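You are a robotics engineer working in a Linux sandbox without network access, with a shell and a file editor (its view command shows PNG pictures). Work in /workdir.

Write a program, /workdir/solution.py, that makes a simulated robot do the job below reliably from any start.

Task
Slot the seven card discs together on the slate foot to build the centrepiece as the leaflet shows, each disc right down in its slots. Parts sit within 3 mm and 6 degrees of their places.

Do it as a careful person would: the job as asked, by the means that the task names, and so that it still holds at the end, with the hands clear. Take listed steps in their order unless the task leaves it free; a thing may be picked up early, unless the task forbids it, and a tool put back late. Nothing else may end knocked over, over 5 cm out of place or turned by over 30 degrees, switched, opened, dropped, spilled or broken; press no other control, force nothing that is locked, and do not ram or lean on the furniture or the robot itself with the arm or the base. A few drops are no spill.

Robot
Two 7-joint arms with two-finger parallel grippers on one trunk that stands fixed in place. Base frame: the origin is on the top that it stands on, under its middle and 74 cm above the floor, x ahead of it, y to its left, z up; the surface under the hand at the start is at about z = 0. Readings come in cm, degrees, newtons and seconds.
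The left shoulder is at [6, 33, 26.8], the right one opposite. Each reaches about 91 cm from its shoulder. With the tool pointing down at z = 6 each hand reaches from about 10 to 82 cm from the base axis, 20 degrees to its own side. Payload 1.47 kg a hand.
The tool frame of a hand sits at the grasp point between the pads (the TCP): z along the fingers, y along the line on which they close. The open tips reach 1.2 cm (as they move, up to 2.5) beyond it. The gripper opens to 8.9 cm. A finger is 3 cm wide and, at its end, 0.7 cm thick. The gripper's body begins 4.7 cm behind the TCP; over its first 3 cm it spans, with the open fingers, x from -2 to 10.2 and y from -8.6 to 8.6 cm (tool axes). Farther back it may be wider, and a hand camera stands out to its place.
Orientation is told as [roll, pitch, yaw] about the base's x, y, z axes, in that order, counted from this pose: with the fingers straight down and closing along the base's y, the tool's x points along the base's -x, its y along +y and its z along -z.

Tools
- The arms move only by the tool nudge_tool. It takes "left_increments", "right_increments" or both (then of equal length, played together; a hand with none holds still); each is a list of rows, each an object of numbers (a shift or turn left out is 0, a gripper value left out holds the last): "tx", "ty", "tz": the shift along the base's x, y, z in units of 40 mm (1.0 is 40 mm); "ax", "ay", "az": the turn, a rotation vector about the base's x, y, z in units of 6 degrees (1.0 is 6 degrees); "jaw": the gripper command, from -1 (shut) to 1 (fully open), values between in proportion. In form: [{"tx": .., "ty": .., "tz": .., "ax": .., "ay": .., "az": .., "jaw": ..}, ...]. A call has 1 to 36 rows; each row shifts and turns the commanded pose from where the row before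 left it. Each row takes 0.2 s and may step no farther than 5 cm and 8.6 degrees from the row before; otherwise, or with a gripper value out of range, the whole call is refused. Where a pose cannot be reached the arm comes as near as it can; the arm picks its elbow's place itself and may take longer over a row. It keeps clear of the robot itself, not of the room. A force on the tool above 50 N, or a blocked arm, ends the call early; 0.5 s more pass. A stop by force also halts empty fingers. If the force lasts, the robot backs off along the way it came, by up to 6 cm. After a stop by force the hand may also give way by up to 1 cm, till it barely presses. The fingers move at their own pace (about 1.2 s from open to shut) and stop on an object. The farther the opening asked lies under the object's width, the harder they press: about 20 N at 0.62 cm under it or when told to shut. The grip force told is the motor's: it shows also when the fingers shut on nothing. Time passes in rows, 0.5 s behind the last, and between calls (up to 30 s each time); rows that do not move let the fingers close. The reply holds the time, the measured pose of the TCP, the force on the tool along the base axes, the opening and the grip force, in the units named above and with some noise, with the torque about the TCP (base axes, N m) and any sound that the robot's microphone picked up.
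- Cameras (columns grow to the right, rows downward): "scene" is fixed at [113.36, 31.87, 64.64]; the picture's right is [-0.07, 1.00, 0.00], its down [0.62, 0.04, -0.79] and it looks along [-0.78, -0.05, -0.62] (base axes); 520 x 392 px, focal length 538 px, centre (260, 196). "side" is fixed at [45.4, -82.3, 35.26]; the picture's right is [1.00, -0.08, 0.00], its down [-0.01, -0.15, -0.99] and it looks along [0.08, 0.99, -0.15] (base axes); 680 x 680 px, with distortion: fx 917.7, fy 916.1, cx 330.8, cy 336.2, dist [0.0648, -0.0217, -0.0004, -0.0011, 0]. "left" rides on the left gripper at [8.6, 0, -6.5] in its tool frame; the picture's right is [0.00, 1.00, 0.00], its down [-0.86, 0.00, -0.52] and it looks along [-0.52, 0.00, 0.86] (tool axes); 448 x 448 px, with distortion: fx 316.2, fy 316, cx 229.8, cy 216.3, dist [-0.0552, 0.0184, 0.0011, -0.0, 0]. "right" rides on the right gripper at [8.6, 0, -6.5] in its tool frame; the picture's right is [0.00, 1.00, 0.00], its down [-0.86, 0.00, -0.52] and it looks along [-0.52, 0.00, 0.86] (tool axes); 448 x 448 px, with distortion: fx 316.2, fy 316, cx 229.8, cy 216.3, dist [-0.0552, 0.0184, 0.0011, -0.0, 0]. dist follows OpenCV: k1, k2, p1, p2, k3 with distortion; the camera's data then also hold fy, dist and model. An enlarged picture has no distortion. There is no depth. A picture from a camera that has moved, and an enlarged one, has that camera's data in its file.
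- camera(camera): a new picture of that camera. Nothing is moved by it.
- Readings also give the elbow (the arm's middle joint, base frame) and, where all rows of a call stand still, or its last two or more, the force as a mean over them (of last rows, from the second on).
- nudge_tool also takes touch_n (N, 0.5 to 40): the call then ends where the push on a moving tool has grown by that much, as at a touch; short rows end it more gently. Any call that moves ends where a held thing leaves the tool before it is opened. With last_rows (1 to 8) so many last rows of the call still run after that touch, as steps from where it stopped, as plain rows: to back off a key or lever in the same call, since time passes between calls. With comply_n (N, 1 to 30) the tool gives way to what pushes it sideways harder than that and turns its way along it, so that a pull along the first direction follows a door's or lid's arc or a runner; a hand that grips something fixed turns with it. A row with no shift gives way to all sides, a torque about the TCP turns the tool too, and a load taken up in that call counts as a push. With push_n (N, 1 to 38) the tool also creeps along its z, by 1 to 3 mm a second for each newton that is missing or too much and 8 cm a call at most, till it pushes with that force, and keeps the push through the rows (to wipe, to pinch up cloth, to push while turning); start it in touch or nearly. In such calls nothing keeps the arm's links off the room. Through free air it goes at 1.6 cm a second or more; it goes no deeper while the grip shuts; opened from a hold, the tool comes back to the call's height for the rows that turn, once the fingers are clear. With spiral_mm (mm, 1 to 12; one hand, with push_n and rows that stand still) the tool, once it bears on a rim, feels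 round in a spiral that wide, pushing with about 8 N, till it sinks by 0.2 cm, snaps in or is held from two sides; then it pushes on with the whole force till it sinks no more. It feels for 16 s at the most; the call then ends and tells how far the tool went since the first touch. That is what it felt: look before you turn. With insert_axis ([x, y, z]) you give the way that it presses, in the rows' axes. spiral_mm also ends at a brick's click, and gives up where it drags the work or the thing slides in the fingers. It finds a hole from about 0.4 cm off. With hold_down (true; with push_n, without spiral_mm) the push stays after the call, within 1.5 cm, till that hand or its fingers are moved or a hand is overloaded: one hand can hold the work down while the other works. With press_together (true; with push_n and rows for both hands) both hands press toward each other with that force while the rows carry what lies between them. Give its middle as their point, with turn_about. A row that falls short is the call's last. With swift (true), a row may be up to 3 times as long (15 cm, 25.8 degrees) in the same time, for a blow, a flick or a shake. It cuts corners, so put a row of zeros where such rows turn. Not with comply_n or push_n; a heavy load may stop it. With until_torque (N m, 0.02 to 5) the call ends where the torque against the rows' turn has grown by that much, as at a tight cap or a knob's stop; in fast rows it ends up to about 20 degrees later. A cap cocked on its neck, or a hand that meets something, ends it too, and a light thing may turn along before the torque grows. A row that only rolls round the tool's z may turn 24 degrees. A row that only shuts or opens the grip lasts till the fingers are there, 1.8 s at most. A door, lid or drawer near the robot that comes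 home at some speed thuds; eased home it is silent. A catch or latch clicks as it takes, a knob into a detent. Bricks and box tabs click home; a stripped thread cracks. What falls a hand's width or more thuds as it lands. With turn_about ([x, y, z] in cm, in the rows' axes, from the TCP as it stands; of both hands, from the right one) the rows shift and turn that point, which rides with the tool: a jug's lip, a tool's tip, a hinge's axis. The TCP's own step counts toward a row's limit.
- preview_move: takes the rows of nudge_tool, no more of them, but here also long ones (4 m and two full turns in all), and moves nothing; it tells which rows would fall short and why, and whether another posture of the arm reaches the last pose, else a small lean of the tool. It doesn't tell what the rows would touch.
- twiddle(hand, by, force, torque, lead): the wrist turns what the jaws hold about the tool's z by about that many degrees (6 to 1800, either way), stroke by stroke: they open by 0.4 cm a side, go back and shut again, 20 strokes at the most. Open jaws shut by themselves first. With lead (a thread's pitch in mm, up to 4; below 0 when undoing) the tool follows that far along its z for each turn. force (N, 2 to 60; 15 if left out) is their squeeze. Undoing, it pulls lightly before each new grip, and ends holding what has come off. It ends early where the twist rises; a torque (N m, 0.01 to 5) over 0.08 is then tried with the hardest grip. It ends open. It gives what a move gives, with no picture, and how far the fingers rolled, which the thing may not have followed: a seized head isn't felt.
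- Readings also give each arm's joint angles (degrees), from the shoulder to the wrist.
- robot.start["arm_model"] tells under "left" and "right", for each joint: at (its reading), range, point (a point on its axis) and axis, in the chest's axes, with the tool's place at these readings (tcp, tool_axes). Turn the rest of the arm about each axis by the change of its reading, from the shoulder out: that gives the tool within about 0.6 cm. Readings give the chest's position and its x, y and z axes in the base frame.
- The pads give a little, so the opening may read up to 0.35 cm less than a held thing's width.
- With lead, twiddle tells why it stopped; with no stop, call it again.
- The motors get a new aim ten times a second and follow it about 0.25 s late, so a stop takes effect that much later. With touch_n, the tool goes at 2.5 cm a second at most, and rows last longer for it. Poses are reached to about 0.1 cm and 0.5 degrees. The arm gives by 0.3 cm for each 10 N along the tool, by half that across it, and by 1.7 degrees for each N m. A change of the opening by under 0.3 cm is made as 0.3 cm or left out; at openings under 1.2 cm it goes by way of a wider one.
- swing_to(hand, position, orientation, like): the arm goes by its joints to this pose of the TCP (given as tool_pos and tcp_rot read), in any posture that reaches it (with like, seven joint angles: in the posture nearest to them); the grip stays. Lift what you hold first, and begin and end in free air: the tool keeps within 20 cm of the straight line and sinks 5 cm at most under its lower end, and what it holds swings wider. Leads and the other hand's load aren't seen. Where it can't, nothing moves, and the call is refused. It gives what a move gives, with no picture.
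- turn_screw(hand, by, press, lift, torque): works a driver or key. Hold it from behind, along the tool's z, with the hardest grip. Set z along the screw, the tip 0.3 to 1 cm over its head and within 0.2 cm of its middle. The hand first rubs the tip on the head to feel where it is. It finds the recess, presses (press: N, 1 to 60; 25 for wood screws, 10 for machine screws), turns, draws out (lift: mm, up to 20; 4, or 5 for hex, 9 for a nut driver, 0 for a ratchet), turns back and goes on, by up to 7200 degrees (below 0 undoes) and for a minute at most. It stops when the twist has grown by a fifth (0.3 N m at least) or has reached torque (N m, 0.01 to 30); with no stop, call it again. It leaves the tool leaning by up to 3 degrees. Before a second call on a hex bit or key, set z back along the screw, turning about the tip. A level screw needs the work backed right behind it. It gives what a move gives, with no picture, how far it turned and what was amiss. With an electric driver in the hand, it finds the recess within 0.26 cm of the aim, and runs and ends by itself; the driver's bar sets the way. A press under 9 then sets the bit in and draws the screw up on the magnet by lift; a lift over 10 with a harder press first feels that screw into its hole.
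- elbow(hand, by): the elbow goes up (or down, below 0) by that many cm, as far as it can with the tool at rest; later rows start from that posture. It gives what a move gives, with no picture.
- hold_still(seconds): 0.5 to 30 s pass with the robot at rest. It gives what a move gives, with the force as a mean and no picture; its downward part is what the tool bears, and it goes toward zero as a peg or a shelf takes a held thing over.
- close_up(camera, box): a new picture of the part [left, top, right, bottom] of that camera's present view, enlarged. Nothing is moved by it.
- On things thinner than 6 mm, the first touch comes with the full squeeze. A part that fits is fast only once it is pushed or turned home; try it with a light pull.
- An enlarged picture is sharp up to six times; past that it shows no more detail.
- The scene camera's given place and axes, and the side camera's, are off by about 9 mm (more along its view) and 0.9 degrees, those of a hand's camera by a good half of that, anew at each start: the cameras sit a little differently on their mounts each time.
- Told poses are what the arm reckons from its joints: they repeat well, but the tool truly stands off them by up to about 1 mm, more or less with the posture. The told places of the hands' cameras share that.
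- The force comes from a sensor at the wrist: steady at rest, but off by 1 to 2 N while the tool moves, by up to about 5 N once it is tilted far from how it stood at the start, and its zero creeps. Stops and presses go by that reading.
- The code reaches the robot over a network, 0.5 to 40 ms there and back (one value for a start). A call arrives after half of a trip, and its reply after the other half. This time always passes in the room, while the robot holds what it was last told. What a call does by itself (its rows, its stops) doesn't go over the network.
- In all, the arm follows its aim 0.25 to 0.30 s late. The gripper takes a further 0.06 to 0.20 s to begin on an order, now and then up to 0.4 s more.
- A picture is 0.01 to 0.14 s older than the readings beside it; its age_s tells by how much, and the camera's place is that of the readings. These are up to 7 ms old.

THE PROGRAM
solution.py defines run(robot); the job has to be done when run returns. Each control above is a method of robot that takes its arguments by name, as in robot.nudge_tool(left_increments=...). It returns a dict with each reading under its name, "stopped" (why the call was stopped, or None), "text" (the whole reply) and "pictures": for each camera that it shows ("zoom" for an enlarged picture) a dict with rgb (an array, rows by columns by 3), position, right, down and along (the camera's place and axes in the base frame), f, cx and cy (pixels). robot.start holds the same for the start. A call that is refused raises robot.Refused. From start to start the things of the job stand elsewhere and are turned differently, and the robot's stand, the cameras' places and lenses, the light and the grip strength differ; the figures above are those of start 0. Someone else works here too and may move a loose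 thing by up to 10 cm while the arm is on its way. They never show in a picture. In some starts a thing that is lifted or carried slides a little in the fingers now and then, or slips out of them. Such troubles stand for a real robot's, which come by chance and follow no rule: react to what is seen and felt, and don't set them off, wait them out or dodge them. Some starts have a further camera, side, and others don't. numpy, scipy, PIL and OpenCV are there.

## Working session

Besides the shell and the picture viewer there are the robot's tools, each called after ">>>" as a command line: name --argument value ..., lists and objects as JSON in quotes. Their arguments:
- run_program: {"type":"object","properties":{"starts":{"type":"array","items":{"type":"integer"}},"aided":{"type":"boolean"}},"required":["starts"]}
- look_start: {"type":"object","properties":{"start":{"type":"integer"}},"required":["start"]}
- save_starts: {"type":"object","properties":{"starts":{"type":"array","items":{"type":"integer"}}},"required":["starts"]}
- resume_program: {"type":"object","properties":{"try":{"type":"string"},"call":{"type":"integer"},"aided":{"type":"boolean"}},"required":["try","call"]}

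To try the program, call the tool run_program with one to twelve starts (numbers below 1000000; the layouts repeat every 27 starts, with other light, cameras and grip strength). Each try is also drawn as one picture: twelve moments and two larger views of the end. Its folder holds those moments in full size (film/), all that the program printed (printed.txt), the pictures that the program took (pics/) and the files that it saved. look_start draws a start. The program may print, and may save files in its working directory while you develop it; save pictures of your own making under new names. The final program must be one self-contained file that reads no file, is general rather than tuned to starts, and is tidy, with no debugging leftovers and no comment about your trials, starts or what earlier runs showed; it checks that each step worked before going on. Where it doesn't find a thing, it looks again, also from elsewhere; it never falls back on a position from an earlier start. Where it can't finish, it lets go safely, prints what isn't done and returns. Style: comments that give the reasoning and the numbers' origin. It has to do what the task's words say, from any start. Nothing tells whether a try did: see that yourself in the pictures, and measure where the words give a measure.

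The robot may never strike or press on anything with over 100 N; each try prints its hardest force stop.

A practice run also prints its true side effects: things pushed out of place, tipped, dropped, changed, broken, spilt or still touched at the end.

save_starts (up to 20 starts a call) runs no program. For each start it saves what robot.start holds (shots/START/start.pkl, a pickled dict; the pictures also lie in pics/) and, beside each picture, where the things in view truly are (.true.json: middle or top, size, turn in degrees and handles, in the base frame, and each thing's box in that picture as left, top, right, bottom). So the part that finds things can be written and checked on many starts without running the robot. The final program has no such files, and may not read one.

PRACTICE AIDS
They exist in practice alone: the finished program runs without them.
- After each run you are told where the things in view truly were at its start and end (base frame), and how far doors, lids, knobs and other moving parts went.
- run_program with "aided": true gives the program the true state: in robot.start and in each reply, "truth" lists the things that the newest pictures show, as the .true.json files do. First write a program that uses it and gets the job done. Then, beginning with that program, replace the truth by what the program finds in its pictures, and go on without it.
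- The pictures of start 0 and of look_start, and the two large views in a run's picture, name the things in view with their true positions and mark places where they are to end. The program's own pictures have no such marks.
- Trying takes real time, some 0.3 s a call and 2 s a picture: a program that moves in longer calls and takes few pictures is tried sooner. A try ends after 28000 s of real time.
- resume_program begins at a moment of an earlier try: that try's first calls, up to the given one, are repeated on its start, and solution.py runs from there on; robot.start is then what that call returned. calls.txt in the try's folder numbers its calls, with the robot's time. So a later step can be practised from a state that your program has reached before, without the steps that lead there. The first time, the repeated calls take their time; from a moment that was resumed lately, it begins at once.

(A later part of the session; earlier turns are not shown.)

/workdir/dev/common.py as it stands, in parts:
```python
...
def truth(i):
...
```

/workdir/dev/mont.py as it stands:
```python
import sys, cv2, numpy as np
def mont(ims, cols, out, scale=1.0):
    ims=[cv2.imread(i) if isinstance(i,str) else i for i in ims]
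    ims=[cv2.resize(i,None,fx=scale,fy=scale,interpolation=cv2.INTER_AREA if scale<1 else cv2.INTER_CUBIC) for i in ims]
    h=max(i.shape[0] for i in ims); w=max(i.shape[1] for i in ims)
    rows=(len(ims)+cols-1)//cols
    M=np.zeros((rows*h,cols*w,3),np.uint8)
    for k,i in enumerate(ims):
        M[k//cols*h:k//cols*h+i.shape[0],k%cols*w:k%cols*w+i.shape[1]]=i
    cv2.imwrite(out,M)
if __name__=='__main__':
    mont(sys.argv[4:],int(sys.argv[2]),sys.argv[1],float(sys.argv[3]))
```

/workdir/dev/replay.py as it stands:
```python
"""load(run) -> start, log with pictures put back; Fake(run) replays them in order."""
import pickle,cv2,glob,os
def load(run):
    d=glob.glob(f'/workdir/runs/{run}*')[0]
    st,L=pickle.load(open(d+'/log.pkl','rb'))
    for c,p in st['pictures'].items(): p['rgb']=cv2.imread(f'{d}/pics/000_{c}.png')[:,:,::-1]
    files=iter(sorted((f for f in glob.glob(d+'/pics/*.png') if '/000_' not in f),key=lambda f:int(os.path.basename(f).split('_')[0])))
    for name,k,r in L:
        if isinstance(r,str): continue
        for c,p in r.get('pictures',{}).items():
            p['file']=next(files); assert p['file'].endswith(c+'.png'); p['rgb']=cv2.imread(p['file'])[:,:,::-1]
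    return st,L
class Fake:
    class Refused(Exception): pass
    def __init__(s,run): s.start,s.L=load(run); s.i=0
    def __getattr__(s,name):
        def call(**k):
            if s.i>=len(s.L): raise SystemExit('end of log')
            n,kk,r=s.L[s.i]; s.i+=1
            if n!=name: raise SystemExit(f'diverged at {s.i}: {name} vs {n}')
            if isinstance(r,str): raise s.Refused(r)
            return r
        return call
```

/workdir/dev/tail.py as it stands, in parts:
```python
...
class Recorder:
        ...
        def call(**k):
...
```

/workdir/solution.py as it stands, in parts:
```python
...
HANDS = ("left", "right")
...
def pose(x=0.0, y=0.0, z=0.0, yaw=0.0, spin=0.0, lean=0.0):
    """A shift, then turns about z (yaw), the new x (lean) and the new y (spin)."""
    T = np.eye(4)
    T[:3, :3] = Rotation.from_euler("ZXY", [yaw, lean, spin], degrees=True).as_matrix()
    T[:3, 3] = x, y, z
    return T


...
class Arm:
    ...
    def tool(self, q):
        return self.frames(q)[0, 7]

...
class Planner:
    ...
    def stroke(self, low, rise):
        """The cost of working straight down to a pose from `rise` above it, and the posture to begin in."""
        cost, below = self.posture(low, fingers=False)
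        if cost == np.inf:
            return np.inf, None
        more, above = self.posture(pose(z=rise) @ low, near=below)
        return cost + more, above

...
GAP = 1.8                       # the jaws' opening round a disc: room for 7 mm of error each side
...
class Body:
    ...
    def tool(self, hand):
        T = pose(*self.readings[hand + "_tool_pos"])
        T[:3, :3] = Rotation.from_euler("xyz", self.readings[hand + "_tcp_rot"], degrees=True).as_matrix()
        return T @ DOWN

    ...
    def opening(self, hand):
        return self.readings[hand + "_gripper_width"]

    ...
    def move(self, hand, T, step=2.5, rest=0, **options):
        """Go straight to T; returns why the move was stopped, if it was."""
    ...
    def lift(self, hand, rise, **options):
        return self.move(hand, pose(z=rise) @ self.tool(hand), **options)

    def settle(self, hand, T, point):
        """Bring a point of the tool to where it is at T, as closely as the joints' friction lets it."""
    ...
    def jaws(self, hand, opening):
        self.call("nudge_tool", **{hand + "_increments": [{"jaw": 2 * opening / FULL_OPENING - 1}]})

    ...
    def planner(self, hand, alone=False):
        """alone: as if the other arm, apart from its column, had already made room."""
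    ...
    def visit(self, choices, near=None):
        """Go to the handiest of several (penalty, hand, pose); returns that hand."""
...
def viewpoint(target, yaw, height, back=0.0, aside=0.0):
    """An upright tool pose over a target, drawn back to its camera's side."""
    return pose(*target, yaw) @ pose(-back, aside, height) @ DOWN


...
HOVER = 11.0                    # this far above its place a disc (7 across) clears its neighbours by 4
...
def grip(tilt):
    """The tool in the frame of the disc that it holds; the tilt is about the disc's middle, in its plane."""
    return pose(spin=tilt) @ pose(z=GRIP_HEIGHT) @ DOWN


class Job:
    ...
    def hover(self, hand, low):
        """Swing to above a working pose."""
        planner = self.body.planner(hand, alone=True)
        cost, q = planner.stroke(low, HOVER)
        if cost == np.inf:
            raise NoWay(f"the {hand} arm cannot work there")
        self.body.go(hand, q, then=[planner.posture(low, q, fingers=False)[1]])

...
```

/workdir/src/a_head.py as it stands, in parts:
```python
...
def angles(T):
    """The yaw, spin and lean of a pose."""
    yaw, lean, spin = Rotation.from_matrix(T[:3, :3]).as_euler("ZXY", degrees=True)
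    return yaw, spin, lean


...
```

View /workdir/runs/010_start3/film.png

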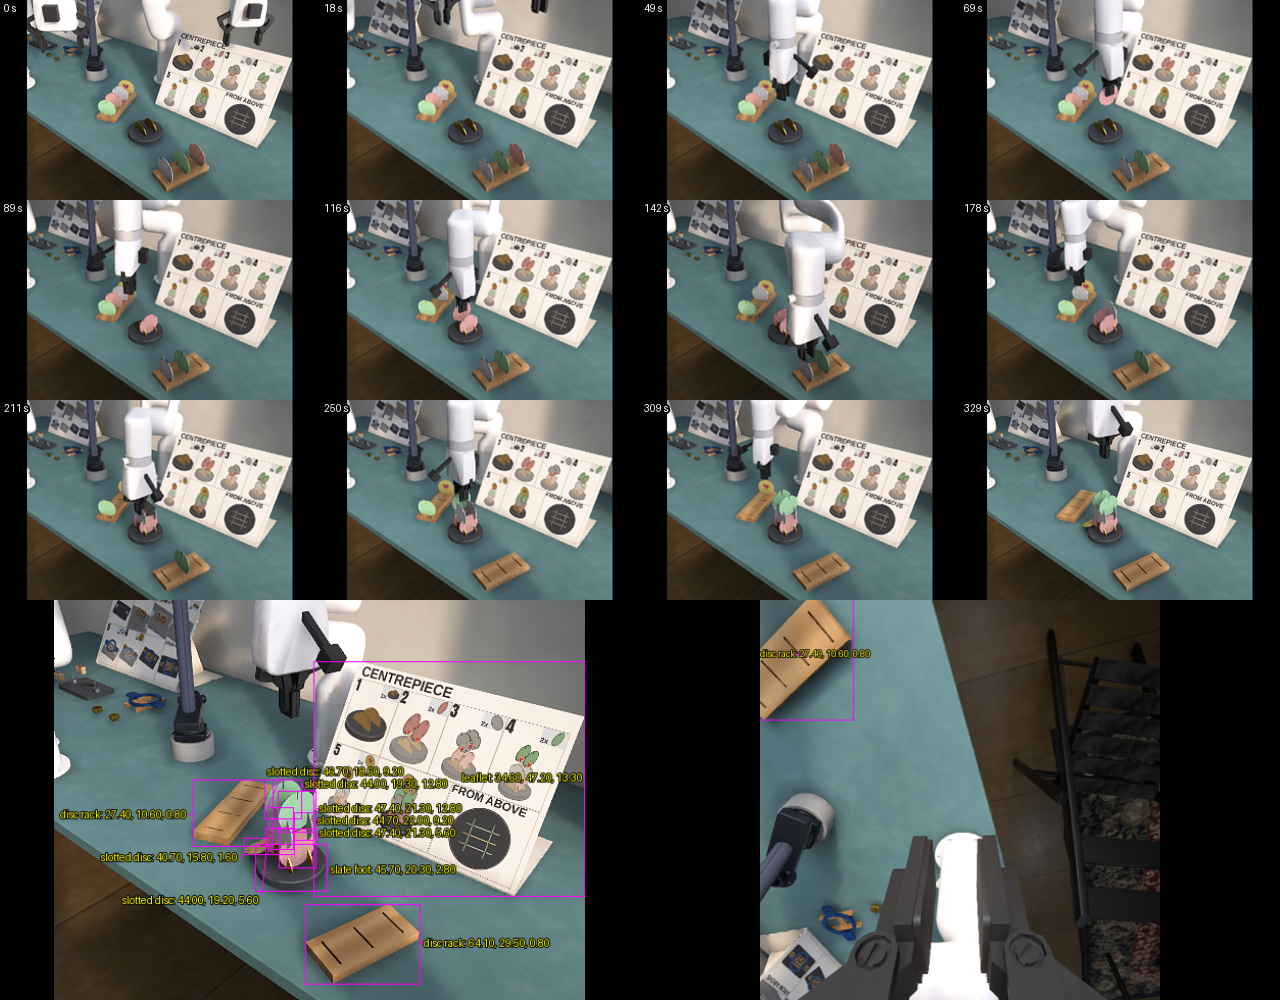

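```bash
cd /workdir; tail -30 runs/010_start3/calls.txt | cut -c1-260; echo; tail -22 runs/010_start7/calls.txt | cut -c1-260; grep -n "insert\|=====\|TROUBLE\|mouths" runs/010_start3/printed.txt | cut -c1-200
```

```text
207 290.4 s nudge_tool
208 291.6 s nudge_tool
209 293.1 s nudge_tool
210 294.6 s swing_to
211 295.8 s swing_to
212 296.8 s hold_still
213 296.9 s close_up
214 299.1 s swing_to
215 300.9 s swing_to
216 301.9 s hold_still
217 301.9 s close_up
218 304.3 s swing_to
219 305.6 s swing_to
220 308.7 s nudge_tool
221 309.8 s hold_still
222 309.8 s close_up
223 312.3 s nudge_tool
224 313.4 s nudge_tool
225 314.6 s nudge_tool
226 315.7 s nudge_tool
227 316.9 s nudge_tool
228 318.2 s nudge_tool
229 319.6 s nudge_tool
230 320.9 s nudge_tool
231 323.2 s swing_to
232 325.7 s swing_to
233 327.7 s swing_to
234 328.8 s hold_still
235 328.8 s close_up
236 328.8 s camera

74 108.2 s swing_to
75 109.3 s hold_still
76 109.3 s camera
77 109.5 s close_up
78 111.7 s swing_to
79 112.7 s hold_still
80 112.8 s close_up
81 115.2 s swing_to
82 116.5 s swing_to
83 119.7 s nudge_tool
84 120.7 s hold_still
85 120.7 s close_up
86 123.2 s nudge_tool
87 124.5 s nudge_tool
88 125.9 s nudge_tool
89 127.1 s nudge_tool
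90 128.7 s swing_to
91 132.0 s swing_to
92 133.1 s hold_still
93 133.1 s close_up
94 134.5 s nudge_tool
95 134.5 s camera
20:===== pink
39:mouths [-2.002  0.001 -1.408  2.008  0.002 -1.408] held [-0.029  0.02   2.684] [ 0.22  0.11 -0.15]
44:mouths [-2.005  0.001 -1.399  2.005  0.002 -1.401] held [-0.029  0.034  2.684] [-0.01  0.11 -0.15]
46:insert True [ 0.002 -0.015 -0.097] [0.2, -0.1, 0.5] [0.02, -0.01, 0.01]
50:===== pink
61:mouths [-2.     0.004 -1.409  2.004  0.003 -1.41 ] held [0.014 0.016 2.747] [ 0.15 -0.04 -0.12]
66:mouths [-2.     0.005 -1.407  1.999  0.01  -1.407] held [0.014 0.051 2.747] [ 0.01 -0.04 -0.12]
68:insert True [ 0.002 -0.005  0.121] [-0.5, -0.1, 0.7] [-0.02, -0.01, 0.01]
72:===== grey
83:mouths [-1.995  0.001 -1.395  1.993 -0.016 -1.406] held [0.019 0.087 2.759] [ 0.14 -0.09 -0.11]
88:mouths [-1.974 -0.004 -1.407  2.011 -0.013 -1.421] held [0.019 0.075 2.759] [ 0.21 -0.09 -0.15]
90:insert True [ 0.04   0.048 -0.072] [-0.1, 0.2, 1.1] [-0.05, -0.05, 0.0]
94:===== grey
105:mouths [-2.015 -0.    -1.375  1.994 -0.01  -1.392] held [-0.033  0.118  2.768] [1.27 0.13 0.26]
110:mouths [-2.012  0.    -1.383  2.001 -0.011 -1.404] held [-0.033  0.07   2.768] [0.81 0.13 0.53]
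112:insert True [ 0.003 -0.063  1.246] [-0.2, 0.6, 0.9] [-0.08, -0.01, 0.0]
117:mouths [-2.142  0.035 -1.305  1.942 -0.001 -1.357] held [-0.033  0.087  3.468] [0.88 0.13 0.42]
119:insert False [ 0.148 -0.078 -0.136] [-0.5, 0.6, 3.8] [-0.02, -0.1, 0.0]
123:===== green
134:mouths [ 1.997  0.01  -1.397 -2.007  0.004 -1.389] held [0.048 0.02  2.996] [ 0.27 -0.03 -0.09]
139:mouths [ 1.998  0.015 -1.403 -2.007  0.01  -1.393] held [0.048 0.056 2.996] [ 0.19 -0.03 -0.04]
141:insert True [ 0.047 -0.037  0.07 ] [-0.4, 0.2, 1.1] [-0.02, -0.06, 0.0]
145:===== green
158:mouths [ 1.986  0.012 -1.388 -2.007  0.002 -1.386] held [-0.033  0.054  2.669] [ 0.28  0.07 -0.16]
163:mouths [ 1.992  0.005 -1.408 -2.016  0.007 -1.383] held [-0.033  0.024  2.669] [ 0.22  0.07 -0.18]
165:insert True [ 0.015 -0.063  0.101] [-0.4, 0.4, 0.9] [-0.01, -0.06, 0.0]
169:===== gold
177:TROUBLE the left arm was stopped on its way: stopped (left hand): the held thing left the tool; the commanded pose is now the measured one 325.7
178:TROUBLE the disc has slipped out of the fingers 328.8
```

```bash
cd /workdir; python3 - <<'E'
import sys; sys.path.insert(0,'dev')
from replay import load
import cv2,numpy as np
from mont import mont
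st,L=load('010_start1')
ims=[]
for i in (108,71,234,274,277,282):
    n,k,r=L[i]; p=list(r['pictures'].values())[0]; print(i,n,k,p['rgb'].shape,p['f'])
    ims.append(np.ascontiguousarray(p['rgb'][:,:,::-1]))
mont(ims,3,'view/a.jpg',1.0)
for i in range(268,284):
    n,k,r=L[i]
    if isinstance(r,str): continue
    print(i,n,r.get('left_gripper_width'),r.get('left_grip_force'),r.get('left_ft_force'),r.get('stopped'))
tr=L[282][2]['truth']; 
for t in (tr['things'] if isinstance(tr,dict) else tr): print(t)
E
```

```text
108 close_up {'camera': 'left', 'box': [129, 130, 268, 253]} (448, 448, 3) 1009.8
71 close_up {'camera': 'left', 'box': [191, 129, 330, 252]} (448, 448, 3) 1009.8
234 close_up {'camera': 'right', 'box': [129, 127, 269, 254]} (448, 448, 3) 1002.4
274 close_up {'camera': 'left', 'box': [127, 128, 266, 251]} (448, 448, 3) 1009.8
277 close_up {'camera': 'left', 'box': [79, 155, 281, 291]} (448, 448, 3) 693.1
282 close_up {'camera': 'left', 'box': [70, 156, 284, 308]} (448, 448, 3) 652.9
268 nudge_tool 0.24 21.1 [-0.4, -0.3, 0.0] None
269 nudge_tool 0.24 21.1 [-0.2, -0.2, 0.2] None
270 swing_to 0.24 21.2 [-0.2, 0.2, 0.3] None
271 swing_to 0.24 21.3 [-0.5, -0.4, 0.4] None
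272 swing_to 0.24 20.9 [-0.4, 0.0, 0.1] None
273 hold_still 0.24 21.1 [-0.6, -0.2, 0.3] None
274 close_up None None None None
275 nudge_tool 0.24 21.2 [-0.5, -0.3, 0.5] None
276 hold_still 0.24 21.4 [-0.4, -0.3, 0.5] None
277 close_up None None None None
278 nudge_tool 0.24 20.1 [-0.5, -0.4, 0.5] None
279 nudge_tool 0.24 20.6 [-0.5, -0.3, 0.5] None
280 nudge_tool 0.24 20.7 [-0.3, -0.5, 1.2] stopped in row 2 (left hand): the force on the tool changed by as much as was asked; the commanded pose now lies on the row's line, as far along as the tool got
281 hold_still 0.24 21.6 [-0.4, -0.5, 1.1] None
282 close_up None None None None
283 nudge_tool 0.24 20.8 [-0.5, -0.5, 0.1] None
{'name': 'slate foot', 'centre': [20.9, -27.2, 2.8], 'size': [12.0, 12.0, 5.5], 'yaw': -69.0, 'tilt': 0, 'foot_top_z': [0.0, 5.5]}
{'name': 'slotted disc', 'centre': [20.1, -25.3, 5.6], 'size': [7.0, 0.2, 7.0], 'yaw': -159.0, 'tilt': 0, 'foot_top_z': [2.1, 9.1]}
{'name': 'slotted disc', 'centre': [19.0, -27.9, 9.2], 'size': [7.0, 0.2, 7.0], 'yaw': -69.0, 'tilt': 0, 'foot_top_z': [5.7, 12.7]}
{'name': 'slotted disc', 'centre': [21.6, -29.1, 5.6], 'size': [7.0, 0.2, 7.0], 'yaw': 21.0, 'tilt': 0, 'foot_top_z': [2.1, 9.1]}
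{'name': 'slotted disc', 'centre': [22.7, -26.5, 9.2], 'size': [7.0, 0.2, 7.0], 'yaw': 111.0, 'tilt': 0, 'foot_top_z': [5.7, 12.7]}
{'name': 'slotted disc', 'centre': [21.8, -29.0, 14.0], 'size': [7.0, 0.2, 7.0], 'yaw': -158.0, 'tilt': 2, 'foot_top_z': [10.5, 17.6]}
{'name': 'slotted disc', 'centre': [33.4, -36.0, 4.2], 'size': [7.0, 0.2, 7.0], 'yaw': -26.0, 'tilt': 2, 'foot_top_z': [0.6, 7.8]}
{'name': 'slotted disc', 'centre': [9.5, -10.9, 4.2], 'size': [7.0, 0.2, 7.0], 'yaw': -50.0, 'tilt': 2, 'foot_top_z': [0.6, 7.8]}
{'name': 'disc rack', 'centre': [33.5, -36.1, 0.8], 'size': [7.0, 15.0, 1.6], 'yaw': -26.0, 'tilt': 0, 'foot_top_z': [0.0, 1.6]}
{'name': 'disc rack', 'centre': [3.3, -16.3, 0.8], 'size': [7.0, 20.5, 1.6], 'yaw': -50.0, 'tilt': 0, 'foot_top_z': [0.0, 1.6]}
{'name': 'leaflet', 'centre': [43.9, -9.0, 13.3], 'size': [42.0, 19.3, 26.5], 'yaw': -34.0, 'tilt': 0, 'foot_top_z': [0.0, 26.5]}
```

View /workdir/view/a.jpg

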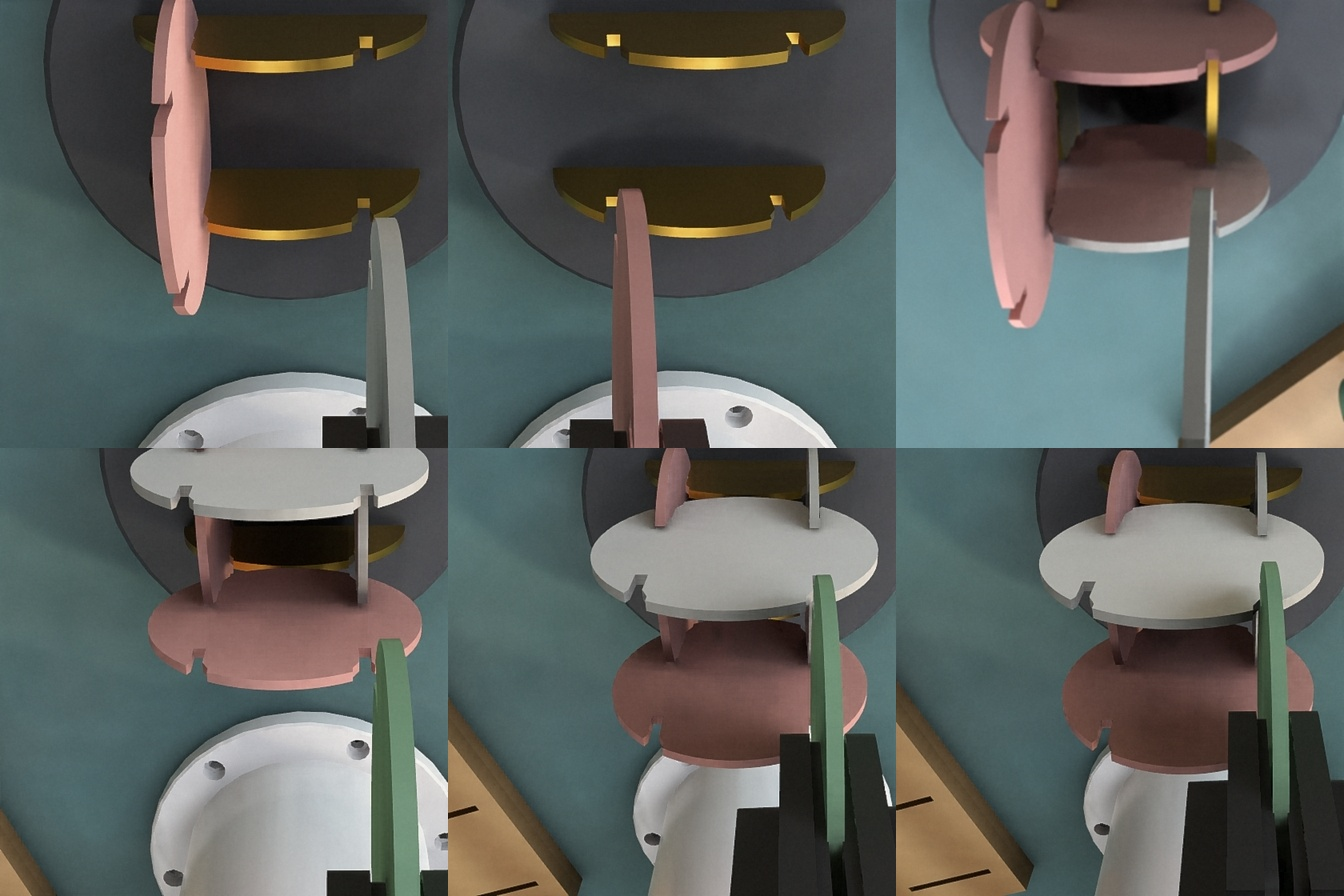

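```bash
cd /workdir; grep -n "^disc\|find\|seen\|choose\|TROUBLE\|=====\|slide" runs/010_start1/printed.txt | cut -c1-170 | head -70; grep -h "^disc" runs/010_start[37]/printed.txt; ls runs/010_start1/pics | head -30
```

```text
1:find foot 0 0.31 0.04 [ 21.  -26.5] 105.00000000000001
2:   seen 1.16 [ 20.5 -26. ] 109.99999999999999
4:find rack for 4 0 0.77 0.38 [  3.5 -15.5] 130.0
6:   seen 0.64 [  3. -16.] 127.50000000000001
8:find rack for 3 0 0.52 0.52 [29. -6.] 57.5
9:   seen 0.24 [34. -6.] 167.5
11:find rack for 3 1 0.65 0.5 [29. -6.] 57.5
12:   seen 0.24 [34. -6.] 167.5
14:find rack for 3 2 0.82 0.65 [30. -7.] 57.5
15:   seen 0.31 [  9.5 -12. ] 137.5
17:find leaflet 0 1.35 0.76 [43. -8.] -35.00000000000003
18:disc gold [ 0.394  0.642 -0.013] [  2.   80.   80.   96.9  96.9 138.7 138.7]
19:disc pink [0.351 0.134 0.026] [ 2.5  2.5 25.7 25.7 34.1 43.9 43.9]
20:disc pink [ 0.646  0.108 -0.301] [  1.4   1.4  46.6  46.6  48.3 154.3 154.3]
21:disc green [ 0.098  0.344 -0.19 ] [  2.4   2.4  44.4  44.4  44.8 126.9 126.9]
22:disc grey [ 0.243 -0.012 -0.952] [19.8 19.8 54.3 54.3 63.2 63.2 81.4]
23:disc green [0.389 0.631 0.103] [  1.5  76.4  76.4  92.6  92.6 135.1 135.1]
24:disc grey [0.338 0.115 0.172] [ 1.   1.  28.4 28.4 37.3 42.9 42.9]
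25:===== pink
26:choose 20.0 left rack for 4 (180, 0)
42:[13] slide [ 20.091 -25.208  16.502] [-160.61    0.04    0.15] support [0.72] 100 [ 0.1   86.697]
47:[17] slide [ 20.187 -25.331   7.931] [-158.98   -0.06   -0.3 ] support [0.78] 147 [  0.5   102.401]
54:[21] slide [ 20.055 -25.344   5.691] [-159.45    0.04    0.03] support [0.81] 151 [  0.15  114.637]
62:===== pink
63:choose 25.8 left rack for 4 (0, 0)
70:[30] slide [ 21.545 -28.98   16.509] [-159.37    0.1    -0.26] support [0.94] 96 [  0.1   109.545]
75:[34] slide [ 21.565 -29.07    8.319] [-159.26    0.1    -0.24] support [0.84] 134 [  0.1   112.388]
85:===== grey
86:choose 33.4 left rack for 3 (0, 0)
88:TROUBLE the rack for 3 is not where it was 187.5
89:find rack for 3 0 0.07 0.01 [27.126 -2.406] 138.41197337102633
91:   seen -0.02 [27.126 -2.906] 118.41197337102633
92:find rack for 3 1 0.04 0.02 [  4.626 -31.406] 123.41197337102633
93:   seen 0.16 [ -3.374 -21.406] 118.41197337102633
95:find rack for 3 2 0.34 0.16 [  9.126 -11.406] 130.91197337102633
96:   seen 0.26 [ -4.374 -18.406] 98.41197337102633
98:find rack for 3 3 0.95 0.48 [ 33. -36.] 155.0
99:   seen 0.59 [ 33.5 -35.5] 152.5
101:choose 18.2 left rack for 3 (0, 0)
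107:[47] slide [ 19.037 -27.858  20.199] [110.4   -0.14   0.22] support [0.94] 100 [  0.05  122.674]
112:[51] slide [ 19.001 -27.94   12.09 ] [110.4    0.26   0.13] support [0.83] 138 [  0.   120.47]
122:===== grey
123:choose 56.6 right rack for 3 (0, 0)
145:TROUBLE the right arm found no way 322.9
150:[65] slide [ 22.657 -26.562  18.224] [-69.14  -0.18   0.22] support [0.96] 139 [  2.    130.091]
155:[69] slide [ 22.669 -26.566  11.644] [-68.95   0.32  -0.05] support [0.78] 173 [  0.35  116.492]
162:[73] slide [ 22.727 -26.585   9.823] [-68.99  -0.18   0.06] support [0.91] 164 [ -0.15 119.65]
169:[77] slide [ 22.691 -26.558   9.283] [-69.02   0.32   0.15] support [0.85] 178 [  0.4   119.915]
177:===== green
178:choose 21.9 left rack for 4 (180, 0)
186:[86] slide [ 21.474 -29.059  23.462] [-160.25   -0.09    0.35] support [0.68] 98 [ 0.15  63.568]
191:[90] slide [ 21.511 -29.058  15.653] [-159.7   -0.2   -0.2] support [0.73] 119 [ 0.    98.437]
198:[94] slide [ 21.565 -28.997  14.693] [-159.11    0.3    -0.2 ] support [0.88] 122 [ -0.05  114.454]
205:[98] slide [ 21.547 -29.075  14.682] [-159.11    0.01    0.47] support [0.81] 123 [-0.05  94.605]
212:[102] slide [ 21.567 -29.166  14.633] [-159.13   -0.     -0.19] support [0.81] 118 [ -0.05 105.96]
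219:[106] slide [ 21.602 -29.203  14.433] [-158.51    0.1    -0.09] support [0.82] 127 [  0.15  109.404]
226:TROUBLE the disc does not go down in its slots 426.0
227:[110] slide [ 21.596 -29.152  23.653] [-159.25    0.      0.24] support [0.72] 97 [ 0.1   71.669]
232:[114] slide [ 21.529 -29.067  15.563] [-158.56    0.     -0.07] support [0.76] 123 [  0.15  104.429]
239:[118] slide [ 21.536 -29.     14.522] [-159.14    0.11    0.18] support [0.82] 125 [  0.1   108.295]
246:[122] slide [ 21.573 -29.1    14.353] [-158.99   -0.     -0.31] support [0.81] 126 [  0.25  107.271]
253:[126] slide [ 21.565 -29.095  14.212] [-158.96    0.1     0.18] support [0.85] 126 [  0.15 131.17]
260:[130] slide [ 21.565 -29.098  14.252] [-158.88    0.2     0.15] support [0.83] 127 [  0.15  131.687]
267:TROUBLE the disc does not go down in its slots 464.8
268:[134] slide [ 21.599 -29.089  23.693] [-158.99    0.2    -0.12] support [0.78] 100 [ 0.1   89.878]
273:[138] slide [ 21.546 -29.001  15.622] [-159.33   -0.29    0.47] support [0.75] 122 [ 0.05  85.339]
280:[142] slide [ 21.541 -29.072  14.663] [-159.25    0.2    -0.1 ] support [0.81] 127 [ 0.15  93.089]
287:[146] slide [ 21.619 -29.046  14.723] [-158.78   -0.3    -0.08] support [0.84] 126 [  0.1   104.375]
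294:[150] slide [ 21.624 -29.076  14.663] [-158.73   -0.3    -0.11] support [0.84] 125 [  0.15  102.292]
301:[154] slide [ 21.632 -29.076  14.662] [-158.62   -0.2     0.37] support [0.76] 127 [ 0.1   91.963]
disc green [ 0.246  0.379 -0.427] [20.2 20.2 22.2 35.5 35.5 84.7 84.7]
disc pink [ 0.654  0.127 -0.712] [  5.9   5.9  52.8  56.   56.  161.4 161.4]
disc grey [ 0.394  0.262 -0.409] [18.3 18.3 20.8 29.9 29.9 50.6 50.6]
disc gold [ 0.405  0.643 -0.456] [  6.   86.8  86.8 103.  103.  139.1 139.1]
disc grey [ 0.262  0.018 -0.32 ] [ 5.5  5.5 41.9 41.9 48.4 48.4 62.2]
disc green [ 0.034  0.285 -0.394] [  2.9   2.9  51.4  51.4  65.7 144.4 144.4]
disc pink [ 0.578  0.154 -0.523] [  3.8   3.8  35.7  35.7  38.8 121.8 121.8]
disc gold [ 0.456  0.692 -0.23 ] [  4.  109.8 109.8 121.  121.  153.6 153.6]
disc grey [ 0.399  0.281 -0.14 ] [16.  17.8 17.8 30.8 30.8 49.4 49.4]
disc pink [ 0.658  0.139 -0.355] [  3.    3.   45.8  51.4  51.4 157.3 157.3]
disc green [ 0.125  0.361 -0.14 ] [  3.9   3.9  38.1  41.9  41.9 119.4 119.4]
disc pink [ 0.589  0.089 -0.346] [  0.7   0.7  33.1  33.1  46.3 130.6 130.6]
disc green [0.111 0.323 0.008] [  1.8   1.8  37.3  37.3  42.5 117.4 117.4]
disc grey [0.263 0.064 0.156] [ 1.4  1.4 33.7 33.7 46.4 46.4 51.3]
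000_left.json
000_left.png
000_right.json
000_right.png
000_scene.json
000_scene.png
000_side.json
000_side.png
007_scene.json
007_scene.png
013_left.json
013_left.png
014_zoom.json
014_zoom.png
020_right.json
020_right.png
021_zoom.json
021_zoom.png
025_left.json
025_left.png
026_zoom.json
026_zoom.png
030_left.json
030_left.png
031_zoom.json
031_zoom.png
034_left.json
034_left.png
035_zoom.json
035_zoom.png
```

View /workdir/runs/010_start1/film.png

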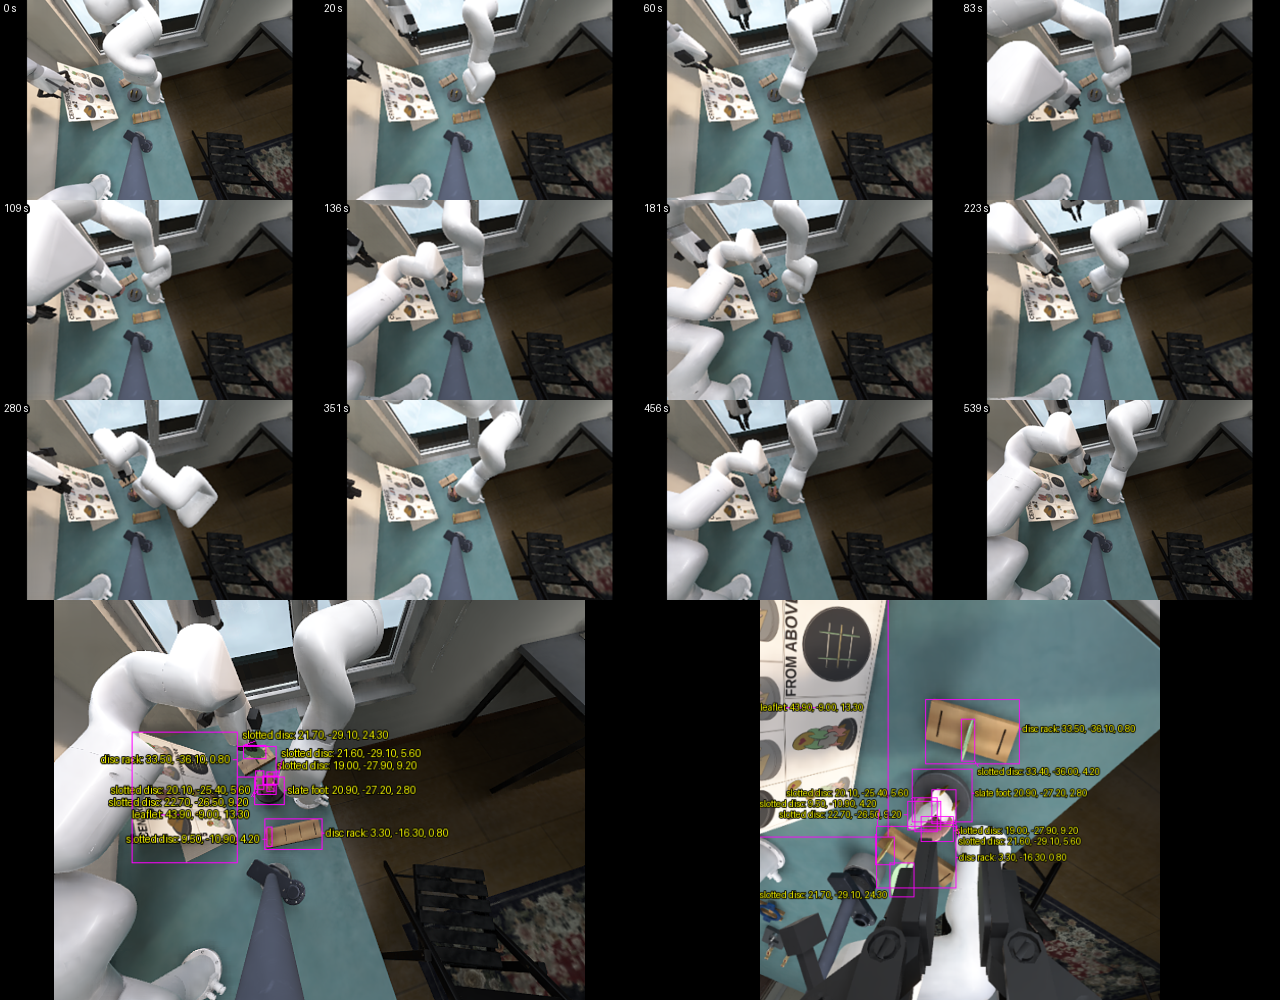

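```bash
cd /workdir; cat dev/common.py | head -40; python3 - <<'E'
import sys; sys.path.insert(0,'dev')
import json,glob,numpy as np
for i in range(27):
    things={}
    for f in glob.glob(f'shots/{i}/**/*.true.json',recursive=True):
        d=json.load(open(f)); d=d['things'] if isinstance(d,dict) else d
        for t in d:
            if t['name']!='slotted disc': things[(t['name'],tuple(t['size']))]=t
    s=''
    for k in sorted(things):
        t=things[k]; c=np.array(t['centre'][:2]); s+=f" {t['name'][:5]}{t['size'][1]:.0f} {c} {t['yaw']:.0f} (L{np.hypot(*(c-[6,33])):.0f} R{np.hypot(*(c-[6,-33])):.0f})"
    print(i,s)
E
```

```text
import glob,pickle,sys,json,time
sys.path.insert(0,'/workdir/dev')
from mont import mont
def draw(view,parts,others=(),scale=2):
    im=cv2.resize(view.rgb[:,:,::-1],None,fx=scale,fy=scale,interpolation=cv2.INTER_CUBIC)
    for i,(plate,T) in enumerate(parts):
        pts,n=view.edges(plate,T,[*parts[:i],*parts[i+1:],*others])
        px=view.project(carry(T,pts)); o,w=view.nearest_edge(px,n,2)
        for p,oo,ww in zip(px,o,w):
            cv2.circle(im,tuple(np.rint(((p+0.5)*scale-0.5)*8).astype(int)),8,(0,255,0) if ww>0.1 and abs(oo)<1.3 else (0,0,255),-1,cv2.LINE_AA,3)
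    return im
np.set_printoptions(precision=3,suppress=True,linewidth=170)
def truth(i):
    th=[]
    for j in [k for k in range(200) if k%27==i%27]:
        for f in glob.glob(f'/workdir/shots/{j}/pics/*.true.json'):
            for t in json.load(open(f))['things']:
                if 'size' in t and not any(u['name']==t['name'] and np.linalg.norm(np.subtract(u['centre'],t['centre']))<2 for u in th): th.append(t)
    out={'discs':[]}
    for t in th:
        T=pose(*t['centre'][:2],0,t['yaw'])
        if t['name']=='slate foot': out['foot']=T
        elif t['name']=='leaflet': out['leaflet']=T
        elif t['name']=='disc rack': out[4 if t['size'][1]>18 else 3]=T
    return out
0  disc 15 [60.3 42.1] 79 (L55 R93) disc 20 [40.1 22. ] 53 (L36 R65) leafl19 [29.9 52.1] 40 (L31 R88) slate12 [49.7 31.6] 47 (L44 R78)Traceback (most recent call last):
  File "<stdin>", line 8, in <module>
KeyError: 'size'
```

```bash
cd /workdir; cat > dev/lay.py <<'E'
import glob
for f in sorted(glob.glob('/workdir/src/*.py')): exec(open(f).read())
exec(open('/workdir/dev/common.py').read())
for i in range(27):
    t=truth(i); s=''
    for k in ('foot',3,4,'leaflet'):
        if k in t:
            c=t[k][:2,3]; s+=f" | {k} {c[0]:.0f},{c[1]:.0f} {angles(t[k])[0]:.0f} (L{np.hypot(*(c-[6,33])):.0f} R{np.hypot(*(c-[6,-33])):.0f})"
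    print(i,s)
E
python3 dev/lay.py
```

```text
0  | foot 50,32 47 (L44 R78) | 3 60,42 79 (L55 R93) | 4 40,22 53 (L36 R65) | leaflet 30,52 40 (L31 R88)
1  | foot 21,-27 -69 (L62 R16) | 3 34,-36 -26 (L74 R28) | leaflet 44,-9 -34 (L57 R45)
2  | foot 42,27 25 (L37 R70) | 3 61,33 47 (L55 R85) | 4 33,4 17 (L40 R46) | leaflet 36,50 48 (L34 R88)
3  | foot 46,20 30 (L42 R66) | 3 64,29 27 (L58 R85) | 4 27,11 65 (L31 R49) | leaflet 35,47 46 (L32 R85)
4  | foot 48,22 16 (L43 R69) | 3 55,37 33 (L49 R85) | 4 35,12 54 (L36 R54) | leaflet 33,48 37 (L31 R85)
5  | foot 46,28 71 (L40 R73) | 3 68,40 75 (L62 R96) | 4 35,14 42 (L35 R55) | leaflet 33,49 45 (L31 R86)
6  | foot 48,35 21 (L42 R80) | 3 59,44 41 (L54 R93) | 4 39,18 58 (L37 R61) | leaflet 37,61 41 (L42 R99)
7  | foot 14,2 -74 (L32 R36) | 3 15,-17 -84 (L51 R18) | 4 26,16 -86 (L27 R52) | leaflet 52,5 -90 (L54 R59)
8  | foot 47,24 48 (L42 R70) | 3 66,30 80 (L60 R87) | 4 35,9 66 (L38 R51) | leaflet 32,52 25 (L32 R89)
9  | foot 44,27 32 (L38 R71) | 3 57,37 31 (L51 R87) | 4 37,12 44 (L38 R55) | leaflet 35,55 39 (L37 R93)
10  | foot 51,25 66 (L46 R73) | 4 31,14 44 (L32 R53) | leaflet 40,54 54 (L40 R93)
11  | foot 53,29 66 (L47 R77) | 3 67,45 57 (L62 R99) | 4 37,19 23 (L34 R61) | leaflet 44,57 33 (L45 R98)
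12  | foot 27,-34 -7 (L70 R21) | 3 44,-46 -40 (L87 R40) | 4 12,-15 -29 (L48 R19) | leaflet 51,-4 -55 (L59 R54)
13  | foot 16,2 -84 (L33 R36) | 3 23,-22 -71 (L57 R20) | 4 19,18 -76 (L20 R53) | leaflet 50,6 -76 (L51 R59)
14  | foot 49,32 25 (L43 R77) | 4 39,19 49 (L36 R61) | leaflet 31,58 39 (L36 R95)
15  | foot 22,-29 -38 (L64 R17) | 3 35,-50 -67 (L88 R33) | 4 10,-13 -67 (L46 R21) | leaflet 46,0 -24 (L51 R52)
16  | foot 50,32 71 (L44 R78) | 4 36,23 62 (L32 R63) | leaflet 32,62 37 (L39 R99)
17  | foot 18,2 80 (L34 R36) | 3 14,20 83 (L15 R54)
18  | foot 28,-28 -38 (L65 R23) | 3 28,-48 -38 (L83 R26) | leaflet 46,-6 -45 (L56 R48)
19  | foot 24,-26 -10 (L62 R19) | 3 40,-45 -57 (L85 R36) | leaflet 46,-12 -46 (L60 R45)
20  | foot 19,-10 -97 (L44 R27) | 3 22,-24 -87 (L59 R18) | 4 18,10 -95 (L26 R45) | leaflet 52,-1 -102 (L57 R55)
21  | foot 41,28 76 (L36 R70) | 3 59,42 78 (L54 R92) | 4 33,11 68 (L35 R52) | leaflet 34,54 49 (L35 R91)
22  | foot 44,30 50 (L38 R74) | 3 57,44 11 (L52 R92) | 4 30,16 31 (L29 R54) | leaflet 29,57 55 (L33 R93)
23  | foot 18,-3 -96 (L38 R32) | 3 15,-22 -95 (L56 R14) | 4 24,10 -91 (L29 R47) | leaflet 52,-12 -106 (L64 R50)
24  | foot 16,-3 -86 (L37 R32) | 3 21,-20 -93 (L55 R20) | leaflet 53,-8 -109 (L62 R53)
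25  | foot 20,-11 -71 (L46 R26) | 3 23,-27 -64 (L63 R18) | 4 20,13 -95 (L25 R48) | leaflet 53,-4 -89 (L60 R55)
26  | foot 14,-6 -107 (L40 R28) | 3 24,-31 -82 (L66 R18) | leaflet 53,-3 -98 (L59 R56)
```

```bash
cd /workdir; cat > dev/x2.py <<'E'

def tips(w): return 1.2 + math.sqrt(5.5**2 - (3.5465 - (8.89 - w)/2)**2) - 4.204
def things_of(reply):
    tr = reply['truth']; return tr['things'] if isinstance(tr, dict) else tr
def _run(robot):
    job = Job(robot); body = job.body
    def see(cam):
        body.call("hold_still", seconds=0.5)
        return things_of(body.call("camera", camera=cam))
    th = things_of(robot.start)
    for t in th:
        T = pose(*t['centre'][:2], 0, t['yaw']) if 'centre' in t else None
        if t['name'] == 'slate foot': job.tower.T = T
        if t['name'] == 'leaflet': job.leaflet.T = T
        if t['name'] == 'disc rack': job.racks[t['size'][1] < 18].T = T
    for h in HANDS:
        body.lift(h, max(38 - body.tool(h)[2, 3], 0.5)); body.jaws(h, GAP)
    body.floor = 0
    rack = job.racks[0]; hand = 'left'
    T = rack.T @ rack.grooves[0]
    flip = min((0, 180), key=lambda f: body.planner(hand).stroke(T @ pose(yaw=f) @ grip(0), HOVER)[0])
    low = T @ pose(yaw=flip) @ grip(0)
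    job.hover(hand, low); body.move(hand, low, rest=1); body.jaws(hand, 0); print('grip', body.opening(hand))
    body.lift(hand, HOVER)
    body.visit([(0, hand, viewpoint((38, -8, 0), yaw, 14)) for yaw in range(0, 360, 30)])
    print('drop from', body.tool(hand)[:3, 3], body.opening(hand)); r = body.call("nudge_tool", left_increments=[{"jaw": -0.6}]); print(r['text'][-300:])
    body.call("hold_still", seconds=2); body.lift(hand, 15)
    d = [t for t in see(hand) + see('scene') if t['name'] == 'slotted disc' and 'centre' in t and t['centre'][2] < 3]; print(d)
    c = d[0]['centre']
    # rim grasp
    w = 8.0; body.jaws(hand, w)
    yaw = min(range(0, 360, 15), key=lambda y: body.planner(hand).stroke(viewpoint((*c[:2], 0), y, 8), 10)[0])
    low = viewpoint((*c[:2], 0), yaw, tips(w))
    body.visit([(0, hand, pose(z=10) @ low)]); see(hand)
    body.move(hand, pose(z=1) @ low, rest=1); body.settle(hand, pose(z=1) @ low, (0, 0, 0)); see(hand)
    print(body.move(hand, pose(z=-0.5) @ low, step=0.2, touch_n=3), body.tool(hand)[:3, 3], tips(body.opening(hand)), body.opening(hand), body.readings['left_ft_force'])
    z = body.tool(hand)[2, 3]
    body.lift(hand, tips(7) - tips(w) + 0.08, rest=2); print(body.tool(hand)[:3, 3], body.readings['left_ft_force'])
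    see('side'); 
    for o in (7.3, 6.95, 6.6):
        body.jaws(hand, o); r = body.call("hold_still", seconds=0.5)
        print('jaw', o, body.opening(hand), r['left_grip_force'], r['left_ft_force'], body.tool(hand)[:3, 3])
        if r['left_grip_force'] > 3: break
    see(hand)
    print(body.lift(hand, 2, step=0.5), body.opening(hand)); print([t for t in see(hand) if t['name'] == 'slotted disc' and t['tilt'] > 40])
    print(body.lift(hand, 12), body.opening(hand)); print([t for t in see(hand) if t['name'] == 'slotted disc' and t['tilt'] > 40], body.tool(hand)[:3, 3], body.readings['left_grip_force'])
E
cat src/*.py dev/tail.py dev/x2.py > solution.py; python3 -c "import solution"
```

```text
(no output)
```

>>> run_program --starts '[3]' --aided true

```text
start 3: the program ran to its end; ended at 31 s after 19 calls; force stops 0; side effects: none; picture: runs/011_start3/film.png
truly, at the start (base frame, cm): slate foot middle [45.7, 20.3, 2.8], turned 30.0 degrees; slotted disc middle [29.8, 9.4, 4.2], turned 65.0 degrees; slotted disc middle [61.6, 34.2, 4.2], turned 27.0 degrees; slotted disc middle [24.8, 11.7, 4.2], turned 65.0 degrees; slotted disc middle [66.5, 24.4, 4.2], turned 27.0 degrees; slotted disc middle [34.8, 7.0, 4.2], turned 65.0 degrees; slotted disc middle [64.0, 29.3, 4.2], turned 27.0 degrees; slotted disc middle [19.9, 14.0, 4.2], turned 65.0 degrees; leaflet middle [34.6, 47.2, 13.3], turned 46.0 degrees; disc rack middle [27.4, 10.6, 0.8], turned 65.0 degrees; disc rack middle [64.1, 29.4, 0.8], turned 27.0 degrees
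truly, at the end (base frame, cm): slate foot middle [45.7, 20.3, 2.8], turned 30.0 degrees; slotted disc middle [29.8, 9.4, 4.2], turned 65.0 degrees; slotted disc middle [61.6, 34.2, 4.2], turned 27.0 degrees; slotted disc middle [24.8, 11.7, 4.2], turned 65.0 degrees; slotted disc middle [66.5, 24.4, 4.2], turned 27.0 degrees; slotted disc middle [38.0, -8.2, 3.5], turned 60.0 degrees; slotted disc middle [64.0, 29.3, 4.2], turned 27.0 degrees; slotted disc middle [19.8, 14.0, 4.2], turned 65.0 degrees; disc rack middle [27.3, 10.7, 0.8], turned 65.0 degrees
   swing off 5 [30. -5.  0. 90.  0. 95.  0.] [-8.  0.  7. -0.  1.  0. -1.]
grip 0.24
drop from [37.99 -8.03 14.  ] 0.24
pper_width: 1.76
right_grip_force: 0.0
right_joint angles: [15.4, -20.1, -0.4, 105.2, 0.0, 94.9, 0.1]
right_elbow: [1.01, -34.39, 56.09]
left joints allow a turn about the tool's z of: [110.0, -250.0]
chest position: [-0.01, 0.01, 26.8]
chest axes: [[1.0, 0.0, 0.0], [0.0, 1.0, 0.0], [0.0, 0.0, 1.0]]
[]
Traceback (most recent call last):
  File "solution.py", line 1447, in run
    _run(rec)
    ~~~~^^^^^
  File "solution.py", line 1482, in _run
    c = d[0]['centre']
        ~^^^
IndexError: list index out of range

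calls 19
```

```bash
cd /workdir; sed -i 's/viewpoint((38, -8, 0), yaw, 14)) for/pose(38,-8,9,yaw,0,20) @ grip(0)) for/' dev/x2.py; sed -i "s/; print(r\['text'\]\[-300:\])//" dev/x2.py; cat src/*.py dev/tail.py dev/x2.py > solution.py; python3 -c "import solution"
```

```text
(no output)
```

>>> run_program --starts '[3]' --aided true

```text
start 3: the program ran to its end; ended at 67 s after 52 calls; force stops 0; side effects: none; picture: runs/012_start3/film.png
truly, at the start (base frame, cm): slate foot middle [45.7, 20.3, 2.8], turned 30.0 degrees; slotted disc middle [29.8, 9.4, 4.2], turned 65.0 degrees; slotted disc middle [61.6, 34.2, 4.2], turned 27.0 degrees; slotted disc middle [24.8, 11.7, 4.2], turned 65.0 degrees; slotted disc middle [66.5, 24.4, 4.2], turned 27.0 degrees; slotted disc middle [34.8, 7.0, 4.2], turned 65.0 degrees; slotted disc middle [64.0, 29.3, 4.2], turned 27.0 degrees; slotted disc middle [19.9, 14.0, 4.2], turned 65.0 degrees; leaflet middle [34.6, 47.2, 13.3], turned 46.0 degrees; disc rack middle [27.4, 10.6, 0.8], turned 65.0 degrees; disc rack middle [64.1, 29.4, 0.8], turned 27.0 degrees
truly, at the end (base frame, cm): slate foot middle [45.7, 20.3, 2.8], turned 30.0 degrees; slotted disc middle [29.8, 9.4, 4.2], turned 65.0 degrees; slotted disc middle [61.6, 34.2, 4.2], turned 27.0 degrees; slotted disc middle [24.8, 11.7, 4.2], turned 65.0 degrees; slotted disc middle [66.5, 24.4, 4.2], turned 27.0 degrees; slotted disc middle [30.6, -3.0, 0.1], turned 95.0 degrees; slotted disc middle [64.0, 29.3, 4.2], turned 27.0 degrees; slotted disc middle [19.9, 14.0, 4.2], turned 65.0 degrees; disc rack middle [27.4, 10.6, 0.8], turned 65.0 degrees
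   swing off 5 [30. -5.  0. 90.  0. 95.  0.] [-8.  0.  7. -0.  0.  0. -1.]
grip 0.24
   swing off 13 [ 90. -20.   0. 105.   0.  95.   0.] [-5.  0.  4. -0.  1.  0. -1.]
drop from [38.9  -8.05 11.56] 0.24
[{'name': 'slotted disc', 'centre': [33.5, -8.4, 0.1], 'size': [7.0, 0.2, 7.0], 'yaw': 94.0, 'tilt': 90, 'foot_top_z': [0.0, 0.2]}, {'name': 'slotted disc', 'centre': [33.5, -8.4, 0.1], 'size': [7.0, 0.2, 7.0], 'yaw': 94.0, 'tilt': 90, 'foot_top_z': [0.0, 0.2]}]
stopped in row 5 (left hand): the force on the tool changed by as much as was asked; the commanded pose now lies on the row's line, as far along as the tool got [33.46 -8.45  1.9 ] 1.5516950896652428 7.96 [-0.2, 0.2, 1.0]
[33.47 -8.44  2.27] [0.0, 0.1, 0.0]
jaw 7.3 7.32 0.0 [-0.2, 0.1, 0.1] [33.47 -8.44  2.26]
jaw 6.95 6.92 0.0 [-0.2, 0.2, 0.0] [33.47 -8.44  2.26]
jaw 6.6 6.64 0.4 [-0.1, 0.1, 0.6] [33.47 -8.44  2.27]
None 6.64
[{'name': 'slotted disc', 'centre': [30.6, -3.0, 0.1], 'size': [7.0, 0.2, 7.0], 'yaw': 95.0, 'tilt': 90, 'foot_top_z': [0.0, 0.2]}]
None 6.64
[{'name': 'slotted disc', 'centre': [30.6, -3.0, 0.1], 'size': [7.0, 0.2, 7.0], 'yaw': 95.0, 'tilt': 90, 'foot_top_z': [0.0, 0.2]}] [33.43 -8.41 16.23] 0.1
calls 52
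```

```bash
cd /workdir; ls runs/012_start3/pics | grep png; python3 dev/mont.py view/a.jpg 3 1 $(ls runs/012_start3/pics/*.png | tail -6)
```

```text
000_left.png
000_right.png
000_scene.png
000_side.png
026_left.png
028_scene.png
034_left.png
042_left.png
047_side.png
056_left.png
059_left.png
063_left.png
```

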